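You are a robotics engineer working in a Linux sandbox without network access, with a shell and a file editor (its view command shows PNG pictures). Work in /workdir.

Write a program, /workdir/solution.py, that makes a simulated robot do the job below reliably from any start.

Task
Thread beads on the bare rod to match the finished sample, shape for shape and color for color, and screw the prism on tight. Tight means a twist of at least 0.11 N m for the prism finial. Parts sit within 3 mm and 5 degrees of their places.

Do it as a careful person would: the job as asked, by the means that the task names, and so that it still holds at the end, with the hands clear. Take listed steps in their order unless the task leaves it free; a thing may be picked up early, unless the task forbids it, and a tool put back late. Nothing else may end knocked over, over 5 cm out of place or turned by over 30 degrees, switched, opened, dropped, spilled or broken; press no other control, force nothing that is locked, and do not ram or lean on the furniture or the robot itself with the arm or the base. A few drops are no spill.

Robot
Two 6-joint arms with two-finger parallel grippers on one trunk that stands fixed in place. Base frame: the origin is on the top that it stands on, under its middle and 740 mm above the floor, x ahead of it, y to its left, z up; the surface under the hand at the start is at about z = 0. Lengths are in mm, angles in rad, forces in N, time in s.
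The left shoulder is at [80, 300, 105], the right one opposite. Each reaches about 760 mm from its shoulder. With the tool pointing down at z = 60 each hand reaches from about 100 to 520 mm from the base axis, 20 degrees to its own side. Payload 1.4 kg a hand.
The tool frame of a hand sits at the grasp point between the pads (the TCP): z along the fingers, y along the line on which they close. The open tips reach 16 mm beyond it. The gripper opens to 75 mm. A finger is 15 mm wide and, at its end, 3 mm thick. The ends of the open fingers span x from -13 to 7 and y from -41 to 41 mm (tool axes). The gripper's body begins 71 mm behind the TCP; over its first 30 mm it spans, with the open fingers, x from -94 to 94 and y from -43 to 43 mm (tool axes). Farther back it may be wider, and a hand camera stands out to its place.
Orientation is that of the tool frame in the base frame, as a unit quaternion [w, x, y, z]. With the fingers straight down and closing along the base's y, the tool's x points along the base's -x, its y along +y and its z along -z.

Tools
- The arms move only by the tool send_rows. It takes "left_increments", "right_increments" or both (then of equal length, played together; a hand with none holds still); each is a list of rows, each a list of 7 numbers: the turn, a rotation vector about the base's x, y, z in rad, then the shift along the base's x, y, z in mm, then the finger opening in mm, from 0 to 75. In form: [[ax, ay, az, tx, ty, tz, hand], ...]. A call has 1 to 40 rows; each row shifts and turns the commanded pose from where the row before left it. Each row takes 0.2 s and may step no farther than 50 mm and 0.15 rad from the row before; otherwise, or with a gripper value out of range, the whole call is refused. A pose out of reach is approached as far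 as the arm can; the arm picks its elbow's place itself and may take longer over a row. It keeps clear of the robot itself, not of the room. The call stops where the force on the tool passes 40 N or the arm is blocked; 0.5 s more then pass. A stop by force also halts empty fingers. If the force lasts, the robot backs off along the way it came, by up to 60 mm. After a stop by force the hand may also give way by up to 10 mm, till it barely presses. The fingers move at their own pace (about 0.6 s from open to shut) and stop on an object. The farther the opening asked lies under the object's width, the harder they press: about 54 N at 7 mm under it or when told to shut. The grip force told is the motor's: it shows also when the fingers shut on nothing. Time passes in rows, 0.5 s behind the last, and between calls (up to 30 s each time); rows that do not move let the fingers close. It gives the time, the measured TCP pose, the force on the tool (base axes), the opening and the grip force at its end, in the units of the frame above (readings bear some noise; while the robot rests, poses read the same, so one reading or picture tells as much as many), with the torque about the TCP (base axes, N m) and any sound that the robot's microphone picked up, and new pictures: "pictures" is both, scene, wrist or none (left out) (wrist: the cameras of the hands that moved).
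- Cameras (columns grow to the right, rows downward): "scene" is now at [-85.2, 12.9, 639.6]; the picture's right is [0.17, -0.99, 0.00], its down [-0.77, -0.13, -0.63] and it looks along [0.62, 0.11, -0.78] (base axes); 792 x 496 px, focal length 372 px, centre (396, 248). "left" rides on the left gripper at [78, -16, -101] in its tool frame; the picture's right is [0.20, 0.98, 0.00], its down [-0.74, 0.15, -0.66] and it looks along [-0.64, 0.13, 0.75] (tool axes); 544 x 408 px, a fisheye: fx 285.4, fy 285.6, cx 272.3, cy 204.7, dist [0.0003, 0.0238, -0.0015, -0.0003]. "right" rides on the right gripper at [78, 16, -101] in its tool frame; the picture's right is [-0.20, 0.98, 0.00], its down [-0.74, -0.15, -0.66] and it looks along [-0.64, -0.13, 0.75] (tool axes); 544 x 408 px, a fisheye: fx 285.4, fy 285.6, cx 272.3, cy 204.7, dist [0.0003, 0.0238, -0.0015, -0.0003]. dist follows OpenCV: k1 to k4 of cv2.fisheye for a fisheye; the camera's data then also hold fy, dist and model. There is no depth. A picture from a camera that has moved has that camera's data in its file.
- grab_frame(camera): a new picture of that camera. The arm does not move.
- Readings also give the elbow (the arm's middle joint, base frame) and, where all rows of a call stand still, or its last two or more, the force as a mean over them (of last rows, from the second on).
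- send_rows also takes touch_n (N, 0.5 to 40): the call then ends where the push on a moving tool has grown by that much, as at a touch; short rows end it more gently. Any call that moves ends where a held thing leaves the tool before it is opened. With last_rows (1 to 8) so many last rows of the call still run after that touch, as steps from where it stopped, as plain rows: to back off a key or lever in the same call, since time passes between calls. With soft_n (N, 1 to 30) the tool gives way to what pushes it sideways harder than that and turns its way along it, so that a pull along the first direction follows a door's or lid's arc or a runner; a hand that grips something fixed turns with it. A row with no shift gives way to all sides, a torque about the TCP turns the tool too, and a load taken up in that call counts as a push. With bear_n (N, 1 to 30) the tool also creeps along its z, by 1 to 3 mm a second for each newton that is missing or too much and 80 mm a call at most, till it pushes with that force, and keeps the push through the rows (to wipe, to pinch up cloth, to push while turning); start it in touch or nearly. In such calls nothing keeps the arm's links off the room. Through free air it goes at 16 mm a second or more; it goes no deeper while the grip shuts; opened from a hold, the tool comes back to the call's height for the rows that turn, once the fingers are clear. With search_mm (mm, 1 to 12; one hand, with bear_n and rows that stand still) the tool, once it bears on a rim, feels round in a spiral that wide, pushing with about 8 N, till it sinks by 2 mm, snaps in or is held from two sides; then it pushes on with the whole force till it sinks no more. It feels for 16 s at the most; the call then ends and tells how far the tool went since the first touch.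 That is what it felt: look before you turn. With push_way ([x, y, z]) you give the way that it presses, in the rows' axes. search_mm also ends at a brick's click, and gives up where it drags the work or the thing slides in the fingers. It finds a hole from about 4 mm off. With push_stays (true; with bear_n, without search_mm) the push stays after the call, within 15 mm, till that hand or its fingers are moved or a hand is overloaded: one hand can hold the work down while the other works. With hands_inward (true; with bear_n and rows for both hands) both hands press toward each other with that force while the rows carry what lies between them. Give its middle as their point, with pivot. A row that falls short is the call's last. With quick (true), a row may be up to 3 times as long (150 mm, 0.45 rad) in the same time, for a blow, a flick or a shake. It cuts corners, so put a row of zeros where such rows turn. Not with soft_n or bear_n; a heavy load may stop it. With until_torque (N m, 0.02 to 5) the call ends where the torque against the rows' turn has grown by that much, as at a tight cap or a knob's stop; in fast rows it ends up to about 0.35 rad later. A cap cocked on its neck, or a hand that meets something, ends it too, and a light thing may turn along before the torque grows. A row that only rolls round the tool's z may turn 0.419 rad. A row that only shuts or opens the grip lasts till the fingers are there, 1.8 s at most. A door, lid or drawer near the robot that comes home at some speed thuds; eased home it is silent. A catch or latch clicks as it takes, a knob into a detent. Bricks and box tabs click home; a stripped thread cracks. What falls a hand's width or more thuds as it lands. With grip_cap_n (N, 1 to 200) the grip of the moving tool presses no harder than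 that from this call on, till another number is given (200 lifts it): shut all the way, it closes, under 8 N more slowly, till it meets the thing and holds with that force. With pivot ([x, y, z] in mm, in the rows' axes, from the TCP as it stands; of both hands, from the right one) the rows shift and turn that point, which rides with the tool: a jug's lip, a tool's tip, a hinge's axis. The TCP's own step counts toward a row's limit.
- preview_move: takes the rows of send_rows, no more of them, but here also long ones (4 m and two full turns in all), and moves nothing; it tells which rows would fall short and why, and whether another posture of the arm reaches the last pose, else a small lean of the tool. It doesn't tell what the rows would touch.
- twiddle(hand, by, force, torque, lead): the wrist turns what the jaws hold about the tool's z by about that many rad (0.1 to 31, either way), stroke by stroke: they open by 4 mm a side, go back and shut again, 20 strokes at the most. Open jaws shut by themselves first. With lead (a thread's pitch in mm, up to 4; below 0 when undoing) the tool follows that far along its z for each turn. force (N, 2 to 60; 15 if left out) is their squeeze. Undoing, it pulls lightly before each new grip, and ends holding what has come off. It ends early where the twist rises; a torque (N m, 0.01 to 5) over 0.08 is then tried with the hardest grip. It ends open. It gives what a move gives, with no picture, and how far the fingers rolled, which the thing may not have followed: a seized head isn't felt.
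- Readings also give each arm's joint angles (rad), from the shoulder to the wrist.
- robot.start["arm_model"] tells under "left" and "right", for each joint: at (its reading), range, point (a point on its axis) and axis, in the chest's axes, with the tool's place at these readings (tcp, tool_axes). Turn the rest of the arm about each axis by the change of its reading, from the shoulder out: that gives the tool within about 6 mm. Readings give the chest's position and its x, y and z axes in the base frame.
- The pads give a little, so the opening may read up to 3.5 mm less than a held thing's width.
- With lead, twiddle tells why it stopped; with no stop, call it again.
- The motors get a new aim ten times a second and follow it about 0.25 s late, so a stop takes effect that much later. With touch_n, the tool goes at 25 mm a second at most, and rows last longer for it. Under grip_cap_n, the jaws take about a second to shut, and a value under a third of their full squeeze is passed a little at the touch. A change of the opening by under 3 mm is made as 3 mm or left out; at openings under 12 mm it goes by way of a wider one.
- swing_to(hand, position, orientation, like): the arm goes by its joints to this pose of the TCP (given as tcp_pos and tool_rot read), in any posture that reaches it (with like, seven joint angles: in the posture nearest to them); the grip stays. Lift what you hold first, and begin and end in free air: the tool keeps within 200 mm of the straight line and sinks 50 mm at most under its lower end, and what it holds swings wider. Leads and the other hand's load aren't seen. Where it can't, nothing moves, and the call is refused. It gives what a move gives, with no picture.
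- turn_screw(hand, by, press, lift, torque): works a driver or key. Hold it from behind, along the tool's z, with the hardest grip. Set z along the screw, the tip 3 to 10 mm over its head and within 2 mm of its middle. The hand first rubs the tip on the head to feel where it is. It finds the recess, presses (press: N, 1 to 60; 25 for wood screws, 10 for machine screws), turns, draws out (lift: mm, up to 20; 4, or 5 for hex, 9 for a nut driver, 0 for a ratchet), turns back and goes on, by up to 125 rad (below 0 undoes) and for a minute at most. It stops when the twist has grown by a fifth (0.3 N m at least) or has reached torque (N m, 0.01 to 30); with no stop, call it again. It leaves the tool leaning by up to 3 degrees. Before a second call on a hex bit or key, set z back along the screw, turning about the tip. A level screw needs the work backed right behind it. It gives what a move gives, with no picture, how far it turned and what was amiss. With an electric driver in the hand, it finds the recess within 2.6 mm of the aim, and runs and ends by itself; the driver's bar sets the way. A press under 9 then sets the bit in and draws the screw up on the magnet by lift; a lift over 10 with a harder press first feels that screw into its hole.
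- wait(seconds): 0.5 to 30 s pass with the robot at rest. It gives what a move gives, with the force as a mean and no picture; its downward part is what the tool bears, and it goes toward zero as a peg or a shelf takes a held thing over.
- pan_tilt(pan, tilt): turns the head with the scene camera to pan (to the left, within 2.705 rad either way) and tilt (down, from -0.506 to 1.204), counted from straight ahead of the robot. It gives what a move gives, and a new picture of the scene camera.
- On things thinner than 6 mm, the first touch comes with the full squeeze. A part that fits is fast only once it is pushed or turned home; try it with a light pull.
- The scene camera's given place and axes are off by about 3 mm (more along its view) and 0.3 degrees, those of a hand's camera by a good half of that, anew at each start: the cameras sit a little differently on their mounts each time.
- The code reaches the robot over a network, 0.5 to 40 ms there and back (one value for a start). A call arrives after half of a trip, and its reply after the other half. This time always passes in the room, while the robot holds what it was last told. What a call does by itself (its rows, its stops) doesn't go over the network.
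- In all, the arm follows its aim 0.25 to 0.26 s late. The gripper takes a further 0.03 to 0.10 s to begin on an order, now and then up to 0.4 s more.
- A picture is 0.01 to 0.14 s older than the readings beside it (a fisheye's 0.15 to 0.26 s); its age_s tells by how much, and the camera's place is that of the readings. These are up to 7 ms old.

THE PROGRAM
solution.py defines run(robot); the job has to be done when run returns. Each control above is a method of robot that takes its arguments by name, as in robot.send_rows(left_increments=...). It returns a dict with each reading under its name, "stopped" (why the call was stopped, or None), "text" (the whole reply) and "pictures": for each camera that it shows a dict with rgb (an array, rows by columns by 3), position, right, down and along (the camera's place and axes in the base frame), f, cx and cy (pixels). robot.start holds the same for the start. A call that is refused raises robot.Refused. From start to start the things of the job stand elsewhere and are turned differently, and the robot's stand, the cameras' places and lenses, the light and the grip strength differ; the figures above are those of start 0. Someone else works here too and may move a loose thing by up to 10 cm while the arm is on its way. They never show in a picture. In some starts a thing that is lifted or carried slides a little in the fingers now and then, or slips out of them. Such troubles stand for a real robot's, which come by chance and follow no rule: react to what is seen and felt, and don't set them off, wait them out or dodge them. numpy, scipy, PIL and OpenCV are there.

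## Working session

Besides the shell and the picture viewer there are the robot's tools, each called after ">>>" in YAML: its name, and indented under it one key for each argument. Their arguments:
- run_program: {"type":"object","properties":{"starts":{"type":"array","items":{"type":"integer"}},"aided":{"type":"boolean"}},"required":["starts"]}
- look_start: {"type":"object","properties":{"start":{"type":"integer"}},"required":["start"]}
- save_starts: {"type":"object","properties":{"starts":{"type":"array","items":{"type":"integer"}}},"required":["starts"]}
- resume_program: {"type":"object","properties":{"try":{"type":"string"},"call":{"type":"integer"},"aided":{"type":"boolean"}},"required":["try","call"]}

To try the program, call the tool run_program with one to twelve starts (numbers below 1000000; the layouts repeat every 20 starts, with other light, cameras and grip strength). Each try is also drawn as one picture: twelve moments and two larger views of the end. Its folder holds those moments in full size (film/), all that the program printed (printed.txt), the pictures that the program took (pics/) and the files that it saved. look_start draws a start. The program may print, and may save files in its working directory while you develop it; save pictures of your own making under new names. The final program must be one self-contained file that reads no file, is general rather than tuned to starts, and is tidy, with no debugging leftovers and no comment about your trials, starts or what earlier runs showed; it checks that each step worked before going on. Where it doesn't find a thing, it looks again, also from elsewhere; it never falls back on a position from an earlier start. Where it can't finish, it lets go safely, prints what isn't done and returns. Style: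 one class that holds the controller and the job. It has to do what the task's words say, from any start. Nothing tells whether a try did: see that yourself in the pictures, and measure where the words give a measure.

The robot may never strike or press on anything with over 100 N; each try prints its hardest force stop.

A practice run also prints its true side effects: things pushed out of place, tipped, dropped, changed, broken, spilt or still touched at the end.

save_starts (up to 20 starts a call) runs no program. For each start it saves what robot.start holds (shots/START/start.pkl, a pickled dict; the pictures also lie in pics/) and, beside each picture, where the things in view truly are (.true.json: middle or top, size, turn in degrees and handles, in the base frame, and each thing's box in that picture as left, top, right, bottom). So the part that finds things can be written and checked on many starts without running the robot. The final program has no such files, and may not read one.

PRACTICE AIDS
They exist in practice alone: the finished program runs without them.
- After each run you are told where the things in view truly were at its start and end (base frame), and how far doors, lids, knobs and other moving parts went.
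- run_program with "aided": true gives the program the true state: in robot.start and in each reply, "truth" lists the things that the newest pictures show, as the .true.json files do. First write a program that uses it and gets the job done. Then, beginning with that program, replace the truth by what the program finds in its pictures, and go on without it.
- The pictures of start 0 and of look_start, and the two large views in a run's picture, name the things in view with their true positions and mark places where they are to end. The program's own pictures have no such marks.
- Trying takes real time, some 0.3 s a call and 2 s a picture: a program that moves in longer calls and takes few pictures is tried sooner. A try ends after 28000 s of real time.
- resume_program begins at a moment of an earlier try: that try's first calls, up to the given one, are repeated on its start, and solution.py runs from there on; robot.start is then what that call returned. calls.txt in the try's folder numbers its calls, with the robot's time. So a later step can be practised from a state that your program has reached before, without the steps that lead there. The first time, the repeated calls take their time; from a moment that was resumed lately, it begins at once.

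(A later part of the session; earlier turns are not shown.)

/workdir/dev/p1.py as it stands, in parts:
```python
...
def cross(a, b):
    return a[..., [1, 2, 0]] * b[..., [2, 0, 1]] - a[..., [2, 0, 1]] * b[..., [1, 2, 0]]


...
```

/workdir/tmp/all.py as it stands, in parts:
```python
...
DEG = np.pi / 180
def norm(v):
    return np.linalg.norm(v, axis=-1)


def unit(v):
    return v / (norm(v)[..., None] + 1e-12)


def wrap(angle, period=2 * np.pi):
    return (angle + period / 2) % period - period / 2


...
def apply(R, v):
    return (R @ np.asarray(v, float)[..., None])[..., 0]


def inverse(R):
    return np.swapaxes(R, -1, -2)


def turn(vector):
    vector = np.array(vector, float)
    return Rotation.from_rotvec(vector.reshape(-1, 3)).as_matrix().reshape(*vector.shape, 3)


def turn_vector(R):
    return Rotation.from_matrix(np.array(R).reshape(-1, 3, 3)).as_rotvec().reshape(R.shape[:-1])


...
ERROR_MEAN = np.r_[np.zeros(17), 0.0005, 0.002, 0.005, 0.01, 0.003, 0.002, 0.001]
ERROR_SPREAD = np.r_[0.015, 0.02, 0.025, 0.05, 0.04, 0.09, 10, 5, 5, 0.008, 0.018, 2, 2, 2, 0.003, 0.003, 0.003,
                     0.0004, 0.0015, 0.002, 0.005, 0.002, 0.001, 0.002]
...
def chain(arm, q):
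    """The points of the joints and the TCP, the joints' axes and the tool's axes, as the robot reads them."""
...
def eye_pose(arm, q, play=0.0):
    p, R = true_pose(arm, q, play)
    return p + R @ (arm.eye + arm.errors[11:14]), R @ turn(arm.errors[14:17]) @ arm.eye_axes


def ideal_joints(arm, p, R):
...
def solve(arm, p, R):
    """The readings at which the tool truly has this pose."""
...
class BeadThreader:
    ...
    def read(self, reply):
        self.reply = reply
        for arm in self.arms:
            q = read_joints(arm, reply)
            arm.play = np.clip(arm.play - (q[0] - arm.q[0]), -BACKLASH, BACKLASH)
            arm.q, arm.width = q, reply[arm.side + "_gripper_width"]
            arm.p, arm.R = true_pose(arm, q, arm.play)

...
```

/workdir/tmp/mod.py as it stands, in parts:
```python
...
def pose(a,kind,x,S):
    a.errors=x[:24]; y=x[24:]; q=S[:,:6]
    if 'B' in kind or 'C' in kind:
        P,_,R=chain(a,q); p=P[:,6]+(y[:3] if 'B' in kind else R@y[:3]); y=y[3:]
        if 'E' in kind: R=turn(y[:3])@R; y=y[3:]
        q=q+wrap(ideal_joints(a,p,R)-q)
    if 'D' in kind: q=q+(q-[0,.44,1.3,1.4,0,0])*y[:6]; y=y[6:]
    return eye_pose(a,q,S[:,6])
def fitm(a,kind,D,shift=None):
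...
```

```bash
cd /workdir && cat > tmp/mod3.py <<'E'
__name__='x'; exec(open('tmp/mod.py').read())
for run,h in [('032_start62','right'),('032_start67','right'),('030_start42','right')]:
    A,D=pickle.load(open(f'tmp/s_{run}.pkl','rb')); a=A[h]; a.e0=a.errors.copy(); D=[d for d in D if d[0]==h]
    c,r,x=fitm(a,'B',[d for d in D if d[1]<850 or run[-2:]!='42']); print(run,round(c),r,x[:6]/DEG,x[6:9],x[24:])
    S,W,X,dd,T=[np.array([d[i] for d in D]) for i in(2,3,4,5,1)]; seen=[]
    for t in sorted(set(T)):
        k=T==t; i=np.argmax(k)
        if k.sum()<2 or any(np.abs(S[i]-s).max()<.15 for s in seen): continue
        seen.append(S[i])
        def f(y,mode):
            xx=x.copy()
            if mode==0: xx[24:]+=y
            else: xx[:6]+=y/300
            p,R=pose(a,'B',xx,S[k]); return np.r_[((apply(inverse(R),unit(X[k]-p))-W[k])/dd[k][:,None]).ravel(),y/15]
        o=least_squares(f,np.zeros(3),args=(0,)); o2=least_squares(f,np.zeros(6),args=(1,)); pr=chain(a,S[i,:6])[0][6]
        if norm(o.x)>1.5 or run[-2:]=='42': print(round(t),k.sum(),S[i,:6],'tcp',pr.round(),'ds',o.x.round(1),round(o.cost,1),'dq',(o2.x/300/DEG).round(1),round(o2.cost,1))
E
python3 tmp/mod3.py
```

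```text
032_start62 631 [0.82 6.43] [-0.01  0.91 -0.19 -7.32 -0.39  1.31] [-3.88 -0.04  0.19] [-22.93  -5.32   6.57]
96 8 [ 1.07  0.42  1.1   1.44  0.08 -0.31] tcp [264.  13. 176.] ds [-2.8  0.8  0.8] 10.9 dq [ 0.5 -0.5  0.6 -0.3  0.2  0.3] 4.8
112 9 [ 0.9  -0.76  2.09  1.25  0.06 -0.7 ] tcp [ 188. -198.  194.] ds [10.8  1.4 -3. ] 28.2 dq [-5.6  0.6  1.  -2.3 -2.9 -4.3] 10.9
126 3 [ 0.63 -0.11  1.29  1.38 -0.07 -0.15] tcp [ 291. -125.  294.] ds [-2.8 -0.9  1. ] 0.5 dq [ 0.  -1.1  0.5  0.3 -0.1 -0.3] 0.2
654 2 [ 0.46  0.81  1.06  0.76 -0.4  -0.53] tcp [528. -18.  46.] ds [ 6.8  1.  -2.1] 0.2 dq [-0.3  0.9 -0.7 -0.9  0.1  0.7] 0.2
747 3 [ 0.46  0.51  1.12  1.3  -0.19 -0.56] tcp [ 426. -111.  136.] ds [ 2.   2.2 -2.3] 0.6 dq [ 0.6  0.1  0.2 -0.8  0.7  0.3] 0.2
784 5 [1.02 0.58 0.95 1.41 0.22 0.57] tcp [291.  50. 153.] ds [-2.6  1.1  0.3] 3.2 dq [ 0.3 -0.2  0.2  0.  -0.1  0.1] 0.9
819 2 [1.01 0.7  0.66 1.22 0.17 0.18] tcp [345. 120. 189.] ds [ 3.7 -0.4 -2.4] 0.3 dq [-0.2  0.4 -0.  -0.3  0.1 -0.4] 0.0
898 3 [1.32 0.49 1.14 1.38 0.02 0.01] tcp [156.  67. 138.] ds [-1.8  1.   0.7] 1.5 dq [ 0.4 -0.   0.1 -0.3  0.3  0.3] 0.0
964 4 [ 0.41  0.56  0.99  1.42 -0.26 -0.8 ] tcp [ 435. -124.  149.] ds [ 5.4  2.5 -4.1] 1.4 dq [ 0.1  1.4 -1.3 -0.1  0.1  0.1] 0.8
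1113 2 [ 1.28 -0.08  1.92  1.41  0.   -0.84] tcp [ 148. -122.  126.] ds [ 1.2 -1.1 -0.7] 0.2 dq [-0.2 -0.1  0.1  0.  -0.1  0.1] 0.0
1219 3 [ 0.36  0.32  1.58  1.44 -0.19  1.16] tcp [ 306. -131.  111.] ds [ 0.6  1.3 -0.9] 0.7 dq [ 0.2 -0.   0.2 -0.4  0.   0.4] 0.0
032_start67 303 [0.48 2.72] [ 0.21  0.05  0.19 -6.83  1.61 -2.98] [ 0.14 -0.47 -0.16] [-23.89   4.72   3.33]
79 6 [ 1.09  0.22  1.38  1.04 -0.32 -0.55] tcp [222.  75. 188.] ds [-2.8  1.4 -0.1] 2.9 dq [ 0.6  0.3 -0.5  0.3  0.3  0.2] 0.3
106 8 [ 1.3  -0.81  2.24  1.09  0.15 -0.63] tcp [ 155. -149.  171.] ds [11.7 -1.2 -3.8] 17.4 dq [-7.8 -0.3  0.3 -1.3 -5.  -6.2] 12.0
030_start42 130 [0.42 1.62] [ 0.2  -0.16  0.73 -7.34 -0.26  1.75] [-1.02 -1.23  0.28] [-23.59  -2.68   6.58]
84 9 [ 1.06 -0.31  1.69  1.18  0.02  0.03] tcp [191. -71. 236.] ds [-0.5  0.4  0.6] 9.0 dq [-0.2 -0.1  0.1 -0.  -0.3 -0.1] 7.6
90 4 [ 0.4   0.37  1.42  1.42 -0.04  0.26] tcp [ 337. -165.  119.] ds [ 1.1 -0.5 -1.3] 1.7 dq [-0.  -0.2  0.6 -0.7  0.2 -0.2] 0.6
96 10 [ 0.13 -0.34  1.85  1.32 -0.42 -1.23] tcp [ 289. -241.  195.] ds [-0.2  0.3 -0.1] 2.6 dq [ 0.1 -0.2  0.1 -0.1  0.1  0.1] 2.4
104 9 [1.42 0.2  1.54 1.27 0.28 1.77] tcp [120.  59. 139.] ds [ 0.1 -0.1 -0.2] 1.1 dq [-0.   0.1 -0.   0.   0.  -0. ] 1.0
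114 10 [ 1.11 -0.4   2.12  0.81  0.2  -0.72] tcp [236. -80. 166.] ds [ 0.4 -0.5  0. ] 3.4 dq [ 0.2 -0.3  0.5 -0.3  0.3  0.2] 2.2
119 4 [ 0.48 -0.12  1.28  1.43 -0.31 -0.4 ] tcp [ 292. -141.  295.] ds [-0.2 -0.7  0.1] 0.4 dq [-0.1  0.3 -0.5  0.3 -0.  -0.1] 0.3
130 4 [ 0.79 -0.03  1.22  1.39  0.17  0.18] tcp [292. -94. 290.] ds [ 0.3  0.3 -0.2] 0.2 dq [ 0.1  0.2 -0.1  0.   0.1 -0. ] 0.1
286 6 [ 1.18  0.11  2.03  0.41 -0.33 -0.43] tcp [173.  69.  65.] ds [0.5 0.2 0.1] 0.7 dq [-0.1  0.1 -0.1  0.  -0.1 -0.1] 0.7
302 5 [1.14 0.01 2.19 0.25 0.04 0.01] tcp [224.  39.  62.] ds [-1.3  0.4 -0.6] 2.5 dq [-0.2 -0.1  0.3 -0.4 -0.5 -0.3] 1.4
436 3 [ 1.02  0.28  1.85  0.41 -0.22 -0.26] tcp [266.  83.  61.] ds [-1.7  1.  -0.6] 2.7 dq [-0.1  0.4 -0.5  0.3 -0.6 -0.7] 0.1
889 2 [ 0.45  0.71  1.15  1.06 -0.73 -1.16] tcp [453. -21.  67.] ds [ 7.9  0.1 -3.2] 0.3 dq [-1.   0.2 -0.2 -0.3  0.2 -0.3] 0.1
946 3 [ 0.35  0.26  1.55  1.05 -0.37 -0.79] tcp [ 403. -141.  119.] ds [ 1.2  0.6 -1. ] 2.0 dq [-0.1 -0.1  0.8 -1.1 -0.4 -0.4] 0.2
1247 3 [ 0.37  0.43  1.37  1.02 -0.56 -0.87] tcp [438. -91. 115.] ds [ 0.7 -0.4 -1.3] 3.4 dq [ 0.5 -0.8  1.2 -1.2  0.9  0. ] 0.5
1302 3 [ 0.32  0.26  1.54  0.95 -0.55 -0.77] tcp [ 419. -115.  137.] ds [ 0.6  0.3 -1.3] 2.2 dq [ 0.4 -0.5  0.8 -0.9  0.6 -0. ] 0.3
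1384 4 [ 0.36  0.15  1.68  0.83 -0.48 -0.61] tcp [ 403. -113.  136.] ds [ 1.1  0.8 -2.1] 2.7 dq [ 0.   0.2  0.7 -1.1 -0.2 -0. ] 1.3
1580 4 [ 0.38  0.42  1.4   1.1  -0.4  -0.84] tcp [ 422. -118.  101.] ds [ 1.   0.3 -0.9] 2.9 dq [ 0.2 -0.3  0.7 -0.8  0.3 -0. ] 0.6
2290 2 [ 0.43  0.81  0.99  1.23 -0.81 -1.27] tcp [454. -17.  70.] ds [12.1 -0.  -4.7] 0.9 dq [-1.7  0.4 -0.4 -0.6  0.1 -0.7] 0.2
2731 2 [0.44 0.37 1.54 0.84 0.05 0.09] tcp [ 439. -123.   88.] ds [ 1.8  2.1 -2.4] 0.1 dq [ 0.2  0.3 -0.3 -0.   0.4  0.1] 0.0
2761 2 [ 0.4   0.6   1.19  1.14 -0.54 -0.98] tcp [451. -78.  94.] ds [ 5.6  0.5 -3.7] 1.5 dq [-0.   0.6 -0.2 -0.9  0.3 -0.4] 0.1
```

```bash
cd /workdir && cat > tmp/mod4.py <<'E'
exec(open('dev/load.py').read())
from scipy.optimize import least_squares
np.set_printoptions(precision=2,linewidth=220)
def delta(a,kind,q,y):
    P,ax,R=chain(a,q); s=y[:3]; c=np.exp(y[3])
    J=np.concatenate([np.cross(ax,P[:,6:]-P[:,:6]),ax*(1000*np.exp(y[4]))],-1)
    if 'x' in kind: d=wrap(ideal_joints(a,P[:,6]+s,R)-q)
    elif 'd' in kind: d=apply(J,np.linalg.solve(inverse(J)@J+(50*c)**2*np.eye(6),np.r_[s,0,0,0]))
    else: d=np.linalg.solve(inverse(J),np.r_[s,0,0,0])
    if 'm' in kind: d=d*np.minimum(1,.14*c/(np.abs(d).max(1)+1e-9))[:,None]
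    if 'n' in kind: d=d*np.minimum(1,.19*c/(norm(d)+1e-9))[:,None]
    if 'c' in kind: d=np.clip(d,-.14*c,.14*c)
    return d
def pose(a,kind,x,S):
    a.errors=x[:24]; y=x[24:].copy(); q=S[:,:6]; off=x[:6]*('o' in kind)
    if 'i' in kind:
        y[:3]*=-1; m=q
        for _ in range(4): m=q-delta(a,kind,m+off,y)
    else: m=q+delta(a,kind,q+off,y)
    return eye_pose(a,m,S[:,6])
def fitm(a,kind,D):
    S,W,X,dd=[np.array([d[i] for d in D]) for i in(2,3,4,5)]
    sp=ERROR_SPREAD.copy(); sp[6:9]=1
    sp=np.r_[sp,25,10,10,.5,1]; m=np.r_[ERROR_MEAN,np.zeros(len(sp)-24)]
    def res(u):
        p,R=pose(a,kind,m+sp*u,S); return (apply(inverse(R),unit(X-p))-W)/dd[:,None]
    def f(u):
        r=res(u); n=norm(r); return np.r_[(r*(np.sqrt(4*np.log1p(n**2/4))/(n+1e-9))[:,None]).ravel(),u]
    u=np.zeros(len(sp)); u[:6]=a.e0[:6]/sp[:6]; u[24:27]=a.e0[6:9]/sp[24:27]
    u=least_squares(lambda u:np.r_[res(u).ravel(),u],u,max_nfev=8).x
    o=least_squares(f,u,max_nfev=15); return o.cost*2,np.percentile(norm(res(o.x))*dd*285,[50,90]),m+sp*o.x
def data(run,h):
    A,D=pickle.load(open(f'tmp/s_{run}.pkl','rb')); a=A[h]; a.e0=a.errors.copy(); return a,[d for d in D if d[0]==h and d[1]<1400]
if __name__=='__main__':
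  for run,h in [('032_start62','right'),('030_start42','right'),('032_start67','right')]:
    a,D=data(run,h)
    for kind in sys.argv[1:]:
        c,r,x=fitm(a,kind,D); print(run[-2:],h[0],len(D),kind.ljust(4),round(c),r,'e',x[:6]/DEG,'sh',x[6:9],'tilt',x[9:11]/DEG,'x',x[24:27],np.exp(x[27:]))
E
time python3 tmp/mod4.py xm xn xc lm ln lc d xmi xni lmi lni di
```

```text
62 r 137 xm   395 [0.76 2.26] e [ 0.09  0.7   0.12 -7.49 -0.19  1.36] sh [-0.19 -2.84  0.21] tilt [-0.06 -0.8 ] x [-26.35  -2.09   7.  ] [0.88 1.  ]
62 r 137 xn   407 [0.85 2.29] e [-0.02  0.82 -0.08 -7.46 -0.19  1.24] sh [ 1.07 -1.94  1.36] tilt [ 0.01 -0.84] x [-28.24  -2.72   4.11] [1.02 1.  ]
62 r 137 xc   548 [0.85 3.37] e [ 0.04  0.9   0.09 -7.4  -0.31  1.32] sh [-1.83 -1.81 -1.48] tilt [-0.15 -0.78] x [-24.84  -3.59   9.95] [1.26 1.  ]
62 r 137 lm   370 [0.72 2.01] e [-0.    0.42  0.36 -7.52 -0.37  1.37] sh [ 0.48 -3.41 -1.18] tilt [-0.25 -0.84] x [-26.88  -0.22   8.68] [0.88 1.  ]
62 r 137 ln   365 [0.73 2.06] e [-0.09  0.58  0.15 -7.49 -0.39  1.27] sh [ 1.84 -2.01  0.12] tilt [-0.2  -0.88] x [-28.65  -1.39   5.74] [1.03 1.  ]
62 r 137 lc   568 [0.97 3.16] e [-0.09  0.7   0.26 -7.53 -0.46  1.27] sh [-1.69 -3.85 -3.07] tilt [-0.35 -0.78] x [-25.46  -0.91  12.8 ] [1.21 1.  ]
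62 r 137 d    609 [1.02 5.03] e [-0.18  0.82 -0.45 -7.27 -0.51  1.22] sh [-0.17  0.12 -0.06] tilt [-0.26 -0.92] x [-28.29  -4.96   6.8 ] [0.52 0.57]
62 r 137 xmi  385 [0.78 2.26] e [ 0.12  0.6   0.28 -7.49 -0.22  1.41] sh [-0.68 -2.15 -0.4 ] tilt [-0.13 -0.82] x [-25.62  -2.7    8.13] [0.84 1.  ]
62 r 137 xni  381 [0.81 2.07] e [-0.    0.67  0.11 -7.43 -0.23  1.29] sh [ 0.46 -0.95  1.02] tilt [-0.05 -0.86] x [-27.18  -3.42   4.71] [0.98 1.  ]
62 r 137 lmi  443 [0.92 2.47] e [ 0.11  0.66  0.46 -7.71 -0.13  1.34] sh [-2.22 -1.08  0.49] tilt [ 0.12 -0.87] x [-24.4   -4.3    7.29] [0.77 1.  ]
62 r 137 lni  446 [0.83 2.6 ] e [-0.    0.79  0.06 -7.51 -0.09  1.23] sh [-0.92 -1.28  1.81] tilt [ 0.2  -0.88] x [-26.33  -3.85   3.47] [0.93 1.  ]
62 r 137 di   627 [1.23 3.26] e [-0.35  1.27  0.26 -7.66 -0.03  1.  ] sh [-2.07 -1.72 -1.74] tilt [ 0.22 -0.84] x [-29.01  -3.24  13.06] [1.18 0.77]
42 r 118 xm   200 [0.5  1.32] e [ 0.18 -0.17  0.62 -7.28 -0.26  1.64] sh [-0.12 -1.13 -1.89] tilt [-0.19 -0.85] x [-24.54  -2.93   8.72] [0.77 1.  ]
42 r 118 xn   176 [0.47 1.13] e [ 0.16 -0.1   0.41 -7.17 -0.23  1.6 ] sh [ 1.37 -0.13 -2.35] tilt [-0.2 -0.8] x [-26.59  -3.85   7.24] [0.88 1.  ]
42 r 118 xc   616 [ 0.81 11.25] e [ 0.23 -0.19 -0.33 -6.78 -0.21  1.67] sh [-0.2  -0.62 -0.01] tilt [-0.13 -0.96] x [-24.25  -2.89   1.82] [1.26 1.  ]
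42 r 118 lm   186 [0.5  1.27] e [ 0.13  0.14  0.45 -7.28 -0.43  1.67] sh [ 0.67 -1.   -1.97] tilt [-0.32 -0.88] x [-25.68  -3.41   9.43] [0.88 1.  ]
42 r 118 ln   165 [0.45 1.2 ] e [ 0.16  0.17  0.63 -7.42 -0.39  1.67] sh [ 0.86 -1.25 -2.45] tilt [-0.33 -0.83] x [-26.34  -3.13   9.61] [0.86 1.  ]
42 r 118 lc   640 [ 0.79 13.73] e [ 0.2   0.03 -0.33 -6.83 -0.38  1.71] sh [-0.46 -1.09 -0.79] tilt [-0.31 -0.96] x [-24.18  -2.9    4.23] [1.35 1.  ]
42 r 118 d    490 [1.06 2.83] e [-0.03 -0.04  0.15 -6.98 -0.33  1.48] sh [0.24 0.54 0.05] tilt [ 0.05 -0.78] x [-30.37  -2.48  -2.19] [1.59 4.37]
42 r 118 xmi  188 [0.48 1.35] e [ 0.21 -0.13  0.38 -7.19 -0.23  1.66] sh [ 0.29 -0.74 -1.18] tilt [-0.15 -0.88] x [-24.91  -3.06   7.11] [0.85 1.  ]
42 r 118 xni  156 [0.42 1.13] e [ 0.2  -0.06  0.4  -7.24 -0.21  1.63] sh [ 0.89 -0.22 -1.64] tilt [-0.15 -0.83] x [-26.03  -3.59   6.75] [0.87 1.  ]
42 r 118 lmi  204 [0.49 1.43] e [ 0.29 -0.33  0.61 -7.27 -0.09  1.66] sh [-1.26 -1.32 -1.22] tilt [-0.04 -0.82] x [-23.22  -2.55   6.74] [0.71 1.  ]
42 r 118 lni  192 [0.51 1.26] e [ 0.21 -0.33  0.35 -7.13 -0.06  1.56] sh [ 0.66  0.07 -1.55] tilt [-0.04 -0.77] x [-25.77  -3.57   4.82] [0.86 1.  ]
42 r 118 di   499 [1.   2.89] e [ 0.19 -0.43  0.38 -7.09  0.06  1.46] sh [0.17 0.84 0.18] tilt [ 0.2  -0.65] x [-29.34  -2.26  -2.83] [1.5  2.51]
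67 r 101 xm   162 [0.47 1.42] e [ 0.21 -0.01  0.15 -6.82  1.59 -2.98] sh [ 0.78 -0.08  0.02] tilt [-0.35 -1.33] x [-24.52   3.87   3.52] [0.83 1.  ]
67 r 101 xn   163 [0.47 1.44] e [ 0.21  0.02  0.16 -6.83  1.59 -2.98] sh [ 0.94 -0.02  0.16] tilt [-0.34 -1.33] x [-24.69   3.8    3.32] [0.9 1. ]
67 r 101 xc   214 [0.52 2.09] e [ 0.18  0.15  0.13 -6.83  1.56 -3.  ] sh [-0.05 -0.11 -0.01] tilt [-0.24 -1.41] x [-23.75   4.05   3.32] [1.4 1. ]
67 r 101 lm   175 [0.5  1.66] e [ 0.14  0.16  0.38 -6.93  1.47 -3.01] sh [ 0.   -0.65 -1.21] tilt [-0.3  -1.42] x [-23.64   5.42   5.41] [0.79 1.  ]
67 r 101 ln   177 [0.5  1.71] e [ 0.12  0.24  0.38 -6.95  1.47 -3.02] sh [ 0.42 -0.57 -0.89] tilt [-0.28 -1.45] x [-24.14   5.38   5.08] [0.87 1.  ]
67 r 101 lc   251 [0.49 2.43] e [ 0.16  0.07  0.23 -6.86  1.42 -3.  ] sh [-0.88 -0.05 -0.11] tilt [-0.3  -1.46] x [-22.53   4.78   3.04] [1.32 1.  ]
67 r 101 d    318 [0.96 2.42] e [-0.12  0.05  0.59 -6.97  1.76 -3.14] sh [0.34 0.84 0.72] tilt [ 0.04 -1.54] x [-27.79   7.37   4.6 ] [1.46 0.48]
67 r 101 xmi  180 [0.54 1.68] e [ 0.14  0.17  0.22 -6.89  1.52 -3.02] sh [-0.45 -0.45 -1.39] tilt [-0.37 -1.34] x [-23.62   3.97   6.11] [0.78 1.  ]
67 r 101 xni  182 [0.53 1.77] e [ 0.12  0.24  0.23 -6.9   1.52 -3.03] sh [ 0.07 -0.28 -1.04] tilt [-0.35 -1.36] x [-24.25   3.82   5.71] [0.87 1.  ]
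67 r 101 lmi  170 [0.53 1.58] e [ 0.22 -0.    0.02 -6.79  1.65 -2.98] sh [-0.16 -0.05 -0.36] tilt [-0.41 -1.24] x [-23.84   2.64   4.36] [0.79 1.  ]
67 r 101 lni  171 [0.55 1.63] e [ 0.22  0.04  0.03 -6.81  1.65 -2.99] sh [ 0.22  0.14 -0.05] tilt [-0.41 -1.25] x [-24.25   2.4    3.98] [0.86 1.  ]
67 r 101 di   303 [0.88 2.17] e [-0.06  0.02  0.22 -6.82  1.9  -3.13] sh [1.18 1.82 0.91] tilt [-0.03 -1.38] x [-29.12   2.93   5.26] [1.42 0.55]
real	0m23.788s
user	0m46.831s
sys	0m0.038s
```

```bash
cd /workdir && cat > tmp/mod5.py <<'E'
exec(open('dev/load.py').read())
from scipy.optimize import least_squares
np.set_printoptions(precision=2,linewidth=220)
def step(a,kind,q,p,R,y):
    P,ax,R0=chain(a,q); c=np.exp(y[6]); W=1000*np.exp(y[8])
    J=np.concatenate([np.cross(ax,P[:,6:]-P[:,:6]),ax*W],-1); tw=np.c_[p-P[:,6],W*turn_vector(R@inverse(R0))]
    if 'x' in kind: d=wrap(ideal_joints(a,p,R)-q)
    else: d=(J@np.linalg.solve(inverse(J)@J+('d' in kind)*(15*np.exp(y[7]))**2*np.eye(6),tw[...,None]))[...,0]
    n=int(kind[-1])
    if 'm' in kind: d=d*np.minimum(1,.12/n*c/(np.abs(d).max(1)+1e-9))[:,None]
    if 'n' in kind: d=d*np.minimum(1,.17/n*c/(norm(d)+1e-9))[:,None]
    if 't' in kind: v=np.abs(d).max(1)/(.14/n*c)+1e-9; d=d*(np.tanh(v)/v)[:,None]
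    if 'u' in kind: v=norm(d)/(.2/n*c)+1e-9; d=d*(np.tanh(v)/v)[:,None]
    return d
def delta(a,kind,q,y):
    P,ax,R=chain(a,q); T=turn(y[3:6]); p,R=(P[:,6]-a.base)@T.T+a.base+y[:3],T@R; m=q
    for _ in range(int(kind[-1])): m=m+step(a,kind,m,p,R,y)
    return m-q
def pose(a,kind,x,S):
    a.errors=x[:24]; y=x[24:].copy(); q=S[:,:6]; off=x[:6]*('o' in kind)
    if 'i' in kind:
        y[:6]*=-1; m=q
        for _ in range(4): m=q-delta(a,kind,m+off,y)
    else: m=q+delta(a,kind,q+off,y)
    return eye_pose(a,m,S[:,6])
def fitm(a,kind,D):
    S,W,X,dd=[np.array([d[i] for d in D]) for i in(2,3,4,5)]
    sp=ERROR_SPREAD.copy(); sp[6:9]=.3; sp[9:11]=.001
    sp=np.r_[sp,25,10,10,.01,.02,.01,.5,1,1]; m=np.r_[ERROR_MEAN,np.zeros(len(sp)-24)]
    def res(u):
        p,R=pose(a,kind,m+sp*u,S); return (apply(inverse(R),unit(X-p))-W)/dd[:,None]
    def f(u):
        r=res(u); n=norm(r); return np.r_[(r*(np.sqrt(4*np.log1p(n**2/4))/(n+1e-9))[:,None]).ravel(),u]
    u=np.zeros(len(sp)); u[:6]=a.e0[:6]/sp[:6]; u[24:29]=a.e0[6:11]/sp[24:29]
    u=least_squares(lambda u:np.r_[res(u).ravel(),u],u,max_nfev=8).x
    o=least_squares(f,u,max_nfev=15); return o.cost*2,np.percentile(norm(res(o.x))*dd*285,[50,90]),m+sp*o.x
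def data(run,h):
    A,D=pickle.load(open(f'tmp/s_{run}.pkl','rb')); a=A[h]; a.e0=a.errors.copy(); return a,[d for d in D if d[0]==h and d[1]<1400]
if __name__=='__main__':
  for kind in sys.argv[1:]:
    for run,h in [('032_start62','right'),('030_start42','right'),('032_start67','right')]:
        a,D=data(run,h)
        c,r,x=fitm(a,kind,D); print(run[-2:],h[0],len(D),kind.ljust(4),round(c),r,'e',x[:6]/DEG,'s',x[24:27],x[27:30]/DEG,np.exp(x[30:]))
E
time python3 tmp/mod5.py m1 n1 mi1 ni1 mo1 no1 mio1 nio1 xm1 xn1 md1 nd1 m2 n2 t1 u1
```

```text
62 r 137 m1   312 [0.63 2.03] e [-0.31  0.62  0.08 -7.42 -0.42  1.34] s [-25.73  -3.56   5.38] [-0.22 -1.12  0.4 ] [1.25 1.   1.  ]
42 r 118 m1   153 [0.35 1.28] e [-0.12  0.56 -0.32 -6.97 -0.36  1.68] s [-24.5   -4.53   4.14] [-0.11 -1.26  0.39] [1.22 1.   1.  ]
67 r 101 m1   148 [0.46 1.56] e [ 0.16  0.58  0.2  -6.76  1.56 -3.05] s [-22.63   4.79   1.83] [-0.06 -1.61  0.11] [1.23 1.   1.  ]
62 r 137 n1   319 [0.66 2.01] e [-0.59  0.74 -0.24 -7.33 -0.46  1.3 ] s [-26.12  -3.97   4.87] [-0.15 -1.06  0.65] [1.27 1.   1.  ]
42 r 118 n1   149 [0.39 1.11] e [-0.67  0.53 -0.21 -7.06 -0.36  1.67] s [-25.02  -4.77   4.74] [-0.13 -1.09  0.94] [1.19 1.   1.  ]
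67 r 101 n1   149 [0.48 1.56] e [ 0.11  0.61  0.19 -6.77  1.56 -3.05] s [-22.61   4.78   1.84] [-0.05 -1.62  0.16] [1.26 1.   1.  ]
62 r 137 mi1  461 [0.9  2.44] e [ 0.17  0.19  0.12 -7.15 -0.02  1.35] s [-24.81  -6.18   5.11] [-0.21 -0.55  0.08] [1.07 1.   1.  ]
42 r 118 mi1  225 [0.45 1.58] e [-0.05 -0.54  0.33 -7.09  0.07  1.62] s [-23.96  -3.78   4.22] [-0.06 -0.57  0.46] [1.03 1.   1.  ]
67 r 101 mi1  172 [0.55 1.74] e [ 0.46  0.16 -0.16 -6.76  1.89 -3.04] s [-23.52   2.19   3.06] [-0.22 -1.18 -0.11] [1.16 1.   1.  ]
62 r 137 ni1  464 [0.96 2.43] e [-0.12  0.21 -0.26 -7.04 -0.04  1.26] s [-25.77  -5.66   2.77] [-0.07 -0.55  0.25] [1.13 1.   1.  ]
42 r 118 ni1  217 [0.45 1.49] e [-0.1  -0.4   0.15 -7.07  0.06  1.56] s [-24.91  -3.81   2.33] [ 0.02 -0.51  0.45] [1.04 1.   1.  ]
67 r 101 ni1  173 [0.56 1.83] e [ 0.36  0.19 -0.17 -6.76  1.88 -3.04] s [-23.45   2.05   2.68] [-0.21 -1.19 -0.01] [1.22 1.   1.  ]
62 r 137 mo1  474 [0.87 2.36] e [-0.74  0.39  1.31 -7.72 -1.08  1.27] s [-26.92  -2.95   4.75] [-0.15 -1.27  0.52] [1.32 1.   1.  ]
42 r 118 mo1  238 [0.48 1.62] e [ 0.53  0.33  1.01 -7.68 -0.89  1.88] s [-25.18  -7.1    9.47] [-0.39 -1.02 -0.31] [0.98 1.   1.  ]
67 r 101 mo1  231 [0.81 1.71] e [-0.18  0.2   1.16 -7.09  0.89 -3.07] s [-24.65   6.49   3.86] [-0.18 -1.59  0.07] [1.34 1.   1.  ]
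62 r 137 no1  482 [0.84 2.25] e [-1.02  0.74  1.08 -7.64 -1.07  1.28] s [-27.23  -3.45   4.6 ] [-0.09 -1.14  0.85] [1.35 1.   1.  ]
42 r 118 no1  224 [0.51 1.53] e [-0.75  0.46  0.63 -7.48 -0.81  1.88] s [-25.55  -6.68   7.11] [-0.44 -0.86  1.06] [1.14 1.   1.  ]
67 r 101 no1  231 [0.8 1.7] e [-0.2   0.21  1.14 -7.1   0.88 -3.06] s [-24.63   6.46   3.93] [-0.18 -1.59  0.08] [1.35 1.   1.  ]
62 r 137 mio1 467 [0.94 2.16] e [-0.15  0.29 -0.15 -7.28 -0.52  1.27] s [-28.2   -6.39   3.7 ] [-0.16 -0.59  0.07] [1.29 1.   1.  ]
42 r 118 mio1 210 [0.43 1.52] e [-0.12 -0.43  0.71 -7.43 -0.3   1.79] s [-25.52  -5.24   4.42] [-0.19 -0.58  0.48] [1.09 1.   1.  ]
67 r 101 mio1 249 [0.76 1.97] e [-0.22 -0.27  0.15 -7.09  1.06 -3.1 ] s [-25.99   2.07   5.55] [-0.54 -1.1   0.11] [1.33 1.   1.  ]
62 r 137 nio1 488 [0.97 2.25] e [-0.42  0.51 -0.53 -7.08 -0.59  1.24] s [-28.45  -6.78   2.1 ] [-0.08 -0.6   0.29] [1.31 1.   1.  ]
42 r 118 nio1 215 [0.44 1.68] e [-0.24 -0.24  0.24 -7.24 -0.32  1.76] s [-25.97  -5.38   1.74] [-0.07 -0.55  0.59] [1.1 1.  1. ]
67 r 101 nio1 252 [0.78 2.05] e [-0.31 -0.24  0.14 -7.11  1.05 -3.09] s [-25.89   1.94   5.11] [-0.53 -1.11  0.22] [1.39 1.   1.  ]
62 r 137 xm1  376 [0.78 2.05] e [-0.26  0.46 -0.3  -7.18 -0.15  1.32] s [-25.78  -5.27   4.05] [-0.18 -0.71  0.46] [1.21 1.   1.  ]
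42 r 118 xm1  182 [0.43 1.27] e [ 0.02  0.13 -0.16 -6.98 -0.11  1.66] s [-24.01  -3.98   2.69] [ 0.13 -0.99  0.35] [1.12 1.   1.  ]
67 r 101 xm1  162 [0.51 1.59] e [ 0.25 -0.13  0.12 -6.75  1.76 -3.  ] s [-23.     2.98   1.32] [-0.48 -1.21  0.13] [1.21 1.   1.  ]
62 r 137 xn1  388 [0.76 2.02] e [-0.57  0.62 -0.7  -7.01 -0.2   1.29] s [-26.07  -5.81   2.73] [-0.11 -0.67  0.74] [1.25 1.   1.  ]
42 r 118 xn1  181 [0.42 1.19] e [-0.59  0.12 -0.06 -7.03 -0.11  1.6 ] s [-25.04  -4.38   2.41] [ 0.09 -0.88  0.89] [1.15 1.   1.  ]
67 r 101 xn1  164 [0.48 1.66] e [ 0.21 -0.11  0.12 -6.77  1.75 -3.  ] s [-23.05   2.85   1.12] [-0.48 -1.2   0.16] [1.23 1.   1.  ]
62 r 137 md1  311 [0.63 2.03] e [-0.38  0.68 -0.03 -7.38 -0.41  1.33] s [-25.94  -3.57   4.89] [-0.17 -1.18  0.45] [1.27 0.68 1.08]
42 r 118 md1  153 [0.36 1.3 ] e [-0.14  0.56 -0.28 -6.99 -0.36  1.68] s [-24.61  -4.53   4.2 ] [-0.1  -1.26  0.4 ] [1.21 0.66 1.07]
67 r 101 md1  147 [0.48 1.51] e [ 0.19  0.59  0.22 -6.75  1.58 -3.03] s [-22.7    4.82   1.47] [-0.03 -1.63  0.09] [1.24 1.15 1.09]
62 r 137 nd1  316 [0.61 1.96] e [-0.7   0.83 -0.4  -7.26 -0.46  1.28] s [-26.47  -3.98   4.17] [-0.08 -1.13  0.74] [1.31 0.85 1.2 ]
42 r 118 nd1  150 [0.39 1.12] e [-0.69  0.54 -0.21 -7.06 -0.35  1.67] s [-25.09  -4.76   4.7 ] [-0.12 -1.09  0.96] [1.2 0.5 1.1]
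67 r 101 nd1  147 [0.49 1.51] e [ 0.14  0.6   0.21 -6.75  1.58 -3.04] s [-22.7    4.84   1.52] [-0.02 -1.63  0.14] [1.26 1.14 1.1 ]
62 r 137 m2   334 [0.63 2.05] e [-0.01  0.65 -0.13 -7.32 -0.18  1.35] s [-25.99  -4.66   4.73] [-0.15 -0.96  0.16] [1.23 1.   1.  ]
42 r 118 m2   165 [0.39 1.25] e [-0.11  0.02  0.   -7.06 -0.11  1.65] s [-24.38  -3.88   3.69] [-0.09 -0.99  0.43] [1.16 1.   1.  ]
67 r 101 m2   147 [0.47 1.52] e [ 0.26  0.51  0.02 -6.77  1.7  -3.08] s [-23.42   3.68   1.92] [-0.05 -1.47  0.  ] [1.23 1.   1.  ]
62 r 137 n2   345 [0.74 1.85] e [-0.32  0.84 -0.54 -7.14 -0.23  1.33] s [-26.15  -5.04   3.15] [-0.02 -0.95  0.45] [1.28 1.   1.  ]
42 r 118 n2   165 [0.4  1.18] e [-0.44  0.12 -0.05 -7.06 -0.13  1.64] s [-24.99  -4.37   2.95] [-0.03 -0.87  0.76] [1.15 1.   1.  ]
67 r 101 n2   148 [0.48 1.52] e [ 0.19  0.54  0.03 -6.78  1.7  -3.07] s [-23.34   3.7    1.77] [-0.03 -1.49  0.08] [1.27 1.   1.  ]
62 r 137 t1   438 [0.94 2.11] e [-0.97  0.29  0.7  -7.61 -0.46  1.11] s [-30.69  -2.61   9.56] [-0.51 -1.19  0.9 ] [1.32 1.   1.  ]
42 r 118 t1   250 [0.57 1.8 ] e [-0.35  0.16  0.   -7.   -0.3   1.58] s [-29.93  -2.59   2.69] [-0.   -1.46  0.62] [1.19 1.   1.  ]
67 r 101 t1   244 [0.72 1.98] e [-0.99  0.98 -0.06 -6.7   1.45 -3.37] s [-26.8    6.25   5.55] [ 0.22 -2.07  0.88] [1.61 1.   1.  ]
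62 r 137 u1   472 [1.03 2.17] e [-0.89  0.39  0.53 -7.55 -0.45  1.11] s [-32.48  -2.87   9.09] [-0.53 -1.21  0.86] [1.26 1.   1.  ]
42 r 118 u1   304 [0.62 1.84] e [ 0.48  0.59 -0.19 -7.16 -0.33  1.74] s [-32.21  -5.83   5.28] [ 0.2  -1.46 -0.08] [0.97 1.   1.  ]
67 r 101 u1   275 [0.82 2.23] e [-0.86  0.71  0.66 -7.03  1.5  -3.31] s [-26.57   7.65   6.8 ] [ 0.3  -2.08  0.85] [1.6 1.  1. ]
real	0m49.188s
user	1m35.753s
sys	0m0.045s
```

```bash
cd /workdir && wc -l src/* && cat src/a_geometry.py
```

```text
  208 src/a_geometry.py
  156 src/b_outline.py
  115 src/c_paths.py
  252 src/d_finding.py
   73 src/e_calibration.py
  479 src/f_job.py
  546 src/g_handling.py
 1829 total
"""Threads beads on a bare rod to match a finished sample and screws the prism finial on tight.

Lengths are in mm, angles in rad. A thing's own z runs along its hole.
"""
from functools import lru_cache
from types import SimpleNamespace

import cv2
import numpy as np
from scipy.optimize import linear_sum_assignment
from scipy.spatial.transform import Rotation

# ---------------------------------------------------------------- geometry

UP = np.array([0.0, 0.0, 1.0])
LEVEL = np.array([1.0, 1.0, 0.0])
DEG = np.pi / 180


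def norm(v):
    return np.linalg.norm(v, axis=-1)


def unit(v):
    return v / (norm(v)[..., None] + 1e-12)


def wrap(angle, period=2 * np.pi):
    return (angle + period / 2) % period - period / 2


def bearing(v):
    return np.arctan2(v[..., 1], v[..., 0])


def apply(R, v):
    return (R @ np.asarray(v, float)[..., None])[..., 0]


def inverse(R):
    return np.swapaxes(R, -1, -2)


def turn(vector):
    vector = np.array(vector, float)
    return Rotation.from_rotvec(vector.reshape(-1, 3)).as_matrix().reshape(*vector.shape, 3)


def turn_vector(R):
    return Rotation.from_matrix(np.array(R).reshape(-1, 3, 3)).as_rotvec().reshape(R.shape[:-1])


def difference(pose, start):
    """The turn and the shift that lead from one pose (p, R) to another."""
    return np.r_[turn_vector(pose[1] @ start[1].T), pose[0] - start[0]]


def yawed(angle):
    return turn(np.multiply.outer(angle, UP))


def pitched(angle):
    return turn(np.multiply.outer(angle, [0, 1, 0]))


def attitude(heading, lean):
    """Tool axes with level jaws: lean 0 points down, a positive lean points out along the heading."""
    return yawed(heading) @ pitched(np.pi - lean)


def combinations(*values):
    return [grid.ravel() for grid in np.meshgrid(*values, indexing="ij")]


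def interpolate(at, along, values):
    return np.stack([np.interp(at, along, column) for column in values.T], -1)


# ---------------------------------------------------------------- the arms

AXES = np.eye(3)[[2, 1, 1, 1, 0, 2]]
LINKS = np.array([[20, 0, 105], [0, 0, 264], [-60, 0, 245], [0, 0, 74], [0, 0, 0], [44, 0, 166.3]])
READINGS = [0, 1, 3, 4, 5, 6]
UPRIGHT_READING = np.array([0, 0, 0, 0, np.pi / 2, 0])
BACKLASH = 0.00225
STIFFNESS = np.array([80e3, 80e3, 80e3, 10e3, 10e3, 10e3])

# What parts an arm's true pose from its readings: joint offsets (6), shift (3) and tilt (2) of its base,
# shift (3) and turn (3) of its camera on the mount, and sag under its own weight (7).
ERROR_MEAN = np.r_[np.zeros(17), 0.0005, 0.002, 0.005, 0.01, 0.003, 0.002, 0.001]
ERROR_SPREAD = np.r_[0.015, 0.02, 0.025, 0.05, 0.04, 0.09, 10, 5, 5, 0.008, 0.018, 2, 2, 2, 0.003, 0.003, 0.003,
                     0.0004, 0.0015, 0.002, 0.005, 0.002, 0.001, 0.002]
HEAD_ERROR_SPREAD = np.array([3, 3, 5, 0.005, 0.005, 0.005])


def picture_pose(picture):
    u, _, v = np.linalg.svd(np.array([picture["right"], picture["down"], picture["along"]], float).T)
    return np.array(picture["position"], float), u @ v


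def tool_reading(reply, side):
    w, x, y, z = reply[side + "_tool_rot"]
    return np.array(reply[side + "_tcp_pos"], float), Rotation.from_quat([x, y, z, w]).as_matrix()


def make_arm(start, side):
    """An arm's model and state. Its command is its aim plus a lead that makes up for the soft joints."""
    model = start["arm_model"][side]
    mirror = np.sign(model["axis"][0][2])
    signs = np.array([mirror, 1, 1, 1, mirror, mirror])
    limits = np.sort(signs * (np.array(model["range"])[READINGS].T - UPRIGHT_READING), axis=0)
    p, R = tool_reading(start, side)
    eye, axes = picture_pose(start["pictures"][side])
    return SimpleNamespace(
        side=side, signs=signs, base=LEVEL * np.add(model["point"][0], start["chest position"]),
        low=np.maximum(limits[0] + 0.04, [-1.9, -1.0, 0.45, -2, -1.35, -3]),
        high=np.minimum(limits[1] - 0.04, [1.9, 2, 2.7, 2, 1.35, 3]),
        eye=R.T @ (eye - p), eye_axes=R.T @ axes, errors=ERROR_MEAN.copy(),
        parked=np.array([0.35 * np.sign(p[1]), -0.62, 1.65, 0.6, 0, 0]),
        q=np.zeros(6), play=0.0, aim=(p, R), command=(p, R), lead=np.zeros(6),
        opening=75.0, width=75.0, load=None, failed=[])


def chain(arm, q):
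    """The points of the joints and the TCP, the joints' axes and the tool's axes, as the robot reads them."""
    turns = turn(q[..., None] * AXES)
    R, points, axes = np.eye(3), [arm.base + 0 * q[..., :3]], []
    for i in range(6):
        R = R @ turns[..., i, :, :]
        axes.append(R @ AXES[i])
        points.append(points[-1] + R @ LINKS[i])
    return np.stack(points, -2), np.stack(axes, -2), R


def sag(arm, q):
    """How far each joint gives under the arm's weight without its reading showing it."""
    points, axes, R = chain(arm, q)
    middles = np.concatenate([(points[..., 1:4, :] + points[..., 2:5, :]) / 2,
                              points[..., 6:, :] + (R @ [-44, 0, -113])[..., None, :]], -2)
    weights = np.array([13.7, 9.8, 4.5, 9.8]) * (np.arange(6)[:, None] <= [1, 2, 3, 5])
    torque = np.cross(weights @ middles - weights.sum(1)[:, None] * points[..., :6, :], axes)[..., 2] / 1000
    torque[..., 5] = np.cross(R[..., 0], axes[..., 5, :])[..., 2]
    e = arm.errors
    return torque * np.r_[0, e[17:21], e[23]] + np.tanh(torque / 0.1) * np.r_[0, 0, 0, e[21:23], 0]


def true_chain(arm, q, play=0.0):
    e = arm.errors
    points, _, R = chain(arm, q + e[:6] + sag(arm, q) + np.multiply.outer(play, np.eye(6)[0]))
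    tilt = turn([e[9], e[10], 0])
    return (points - arm.base) @ tilt.T + arm.base + e[6:9], tilt @ R


def true_pose(arm, q, play=0.0):
    points, R = true_chain(arm, q, play)
    return points[..., 6, :], R


def eye_pose(arm, q, play=0.0):
    p, R = true_pose(arm, q, play)
    return p + R @ (arm.eye + arm.errors[11:14]), R @ turn(arm.errors[14:17]) @ arm.eye_axes


def ideal_joints(arm, p, R):
    wrist = p - R @ LINKS[5] - arm.base
    swing = bearing(wrist)
    M = yawed(-swing) @ R
    pitch = np.arctan2(-M[..., 2, 2], M[..., 0, 2]) + np.pi / 2
    out = norm(wrist[..., :2]) - LINKS[0, 0] - LINKS[3, 2] * np.sin(pitch)
    up = wrist[..., 2] - LINKS[0, 2] - LINKS[3, 2] * np.cos(pitch)
    upper, fore = norm(LINKS[1:3])
    bend = np.arccos(np.clip((out ** 2 + up ** 2 - upper ** 2 - fore ** 2) / (2 * upper * fore), -1, 1))
    shoulder = np.arctan2(out, up) - np.arctan2(fore * np.sin(bend), upper + fore * np.cos(bend))
    elbow = bend - np.arctan2(LINKS[2, 0], LINKS[2, 2])
    return np.stack([swing, shoulder, elbow, pitch - shoulder - elbow, -np.arcsin(np.clip(M[..., 1, 2], -1, 1)),
                     np.arctan2(M[..., 1, 0], M[..., 1, 1])], -1)


def solve(arm, p, R):
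    """The readings at which the tool truly has this pose."""
    ideal = ideal_joints(arm, p, R)
    q = ideal - arm.errors[:6]
    for _ in range(4):
        q = q + wrap(ideal - ideal_joints(arm, *true_pose(arm, q)))
    return q


def slack(arm, q):
    """How far the joints are from a limit, or the wrist from the first joint's axis; below 0 is out of reach."""
    pitch = np.cumsum(q[..., 1:4], -1)
    wrist = np.sin(pitch) @ LINKS[1:4, 2] + np.cos(pitch) @ LINKS[1:4, 0]
    return np.minimum(np.minimum(q - arm.low, arm.high - q).min(-1), (wrist - 70) / 200)


def pressing(arm, q, force):
    """The command at which the soft joints, held at q, press on something with this force."""
    points, axes, _ = chain(arm, q)
    return q + np.cross(axes, points[6] - points[:6]) @ force / STIFFNESS


def read_joints(arm, reply):
    """The joint readings, sharpened by the finer reading of the TCP."""
    q = arm.signs * (np.array(reply[arm.side + "_joint angles"])[READINGS] - UPRIGHT_READING)
    points, axes, _ = chain(arm, q)
    J = np.cross(axes, points[6] - points[:6])
    return q + J @ np.linalg.solve(J.T @ J + 250 ** 2 * np.eye(3), tool_reading(reply, arm.side)[0] - points[6])
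```

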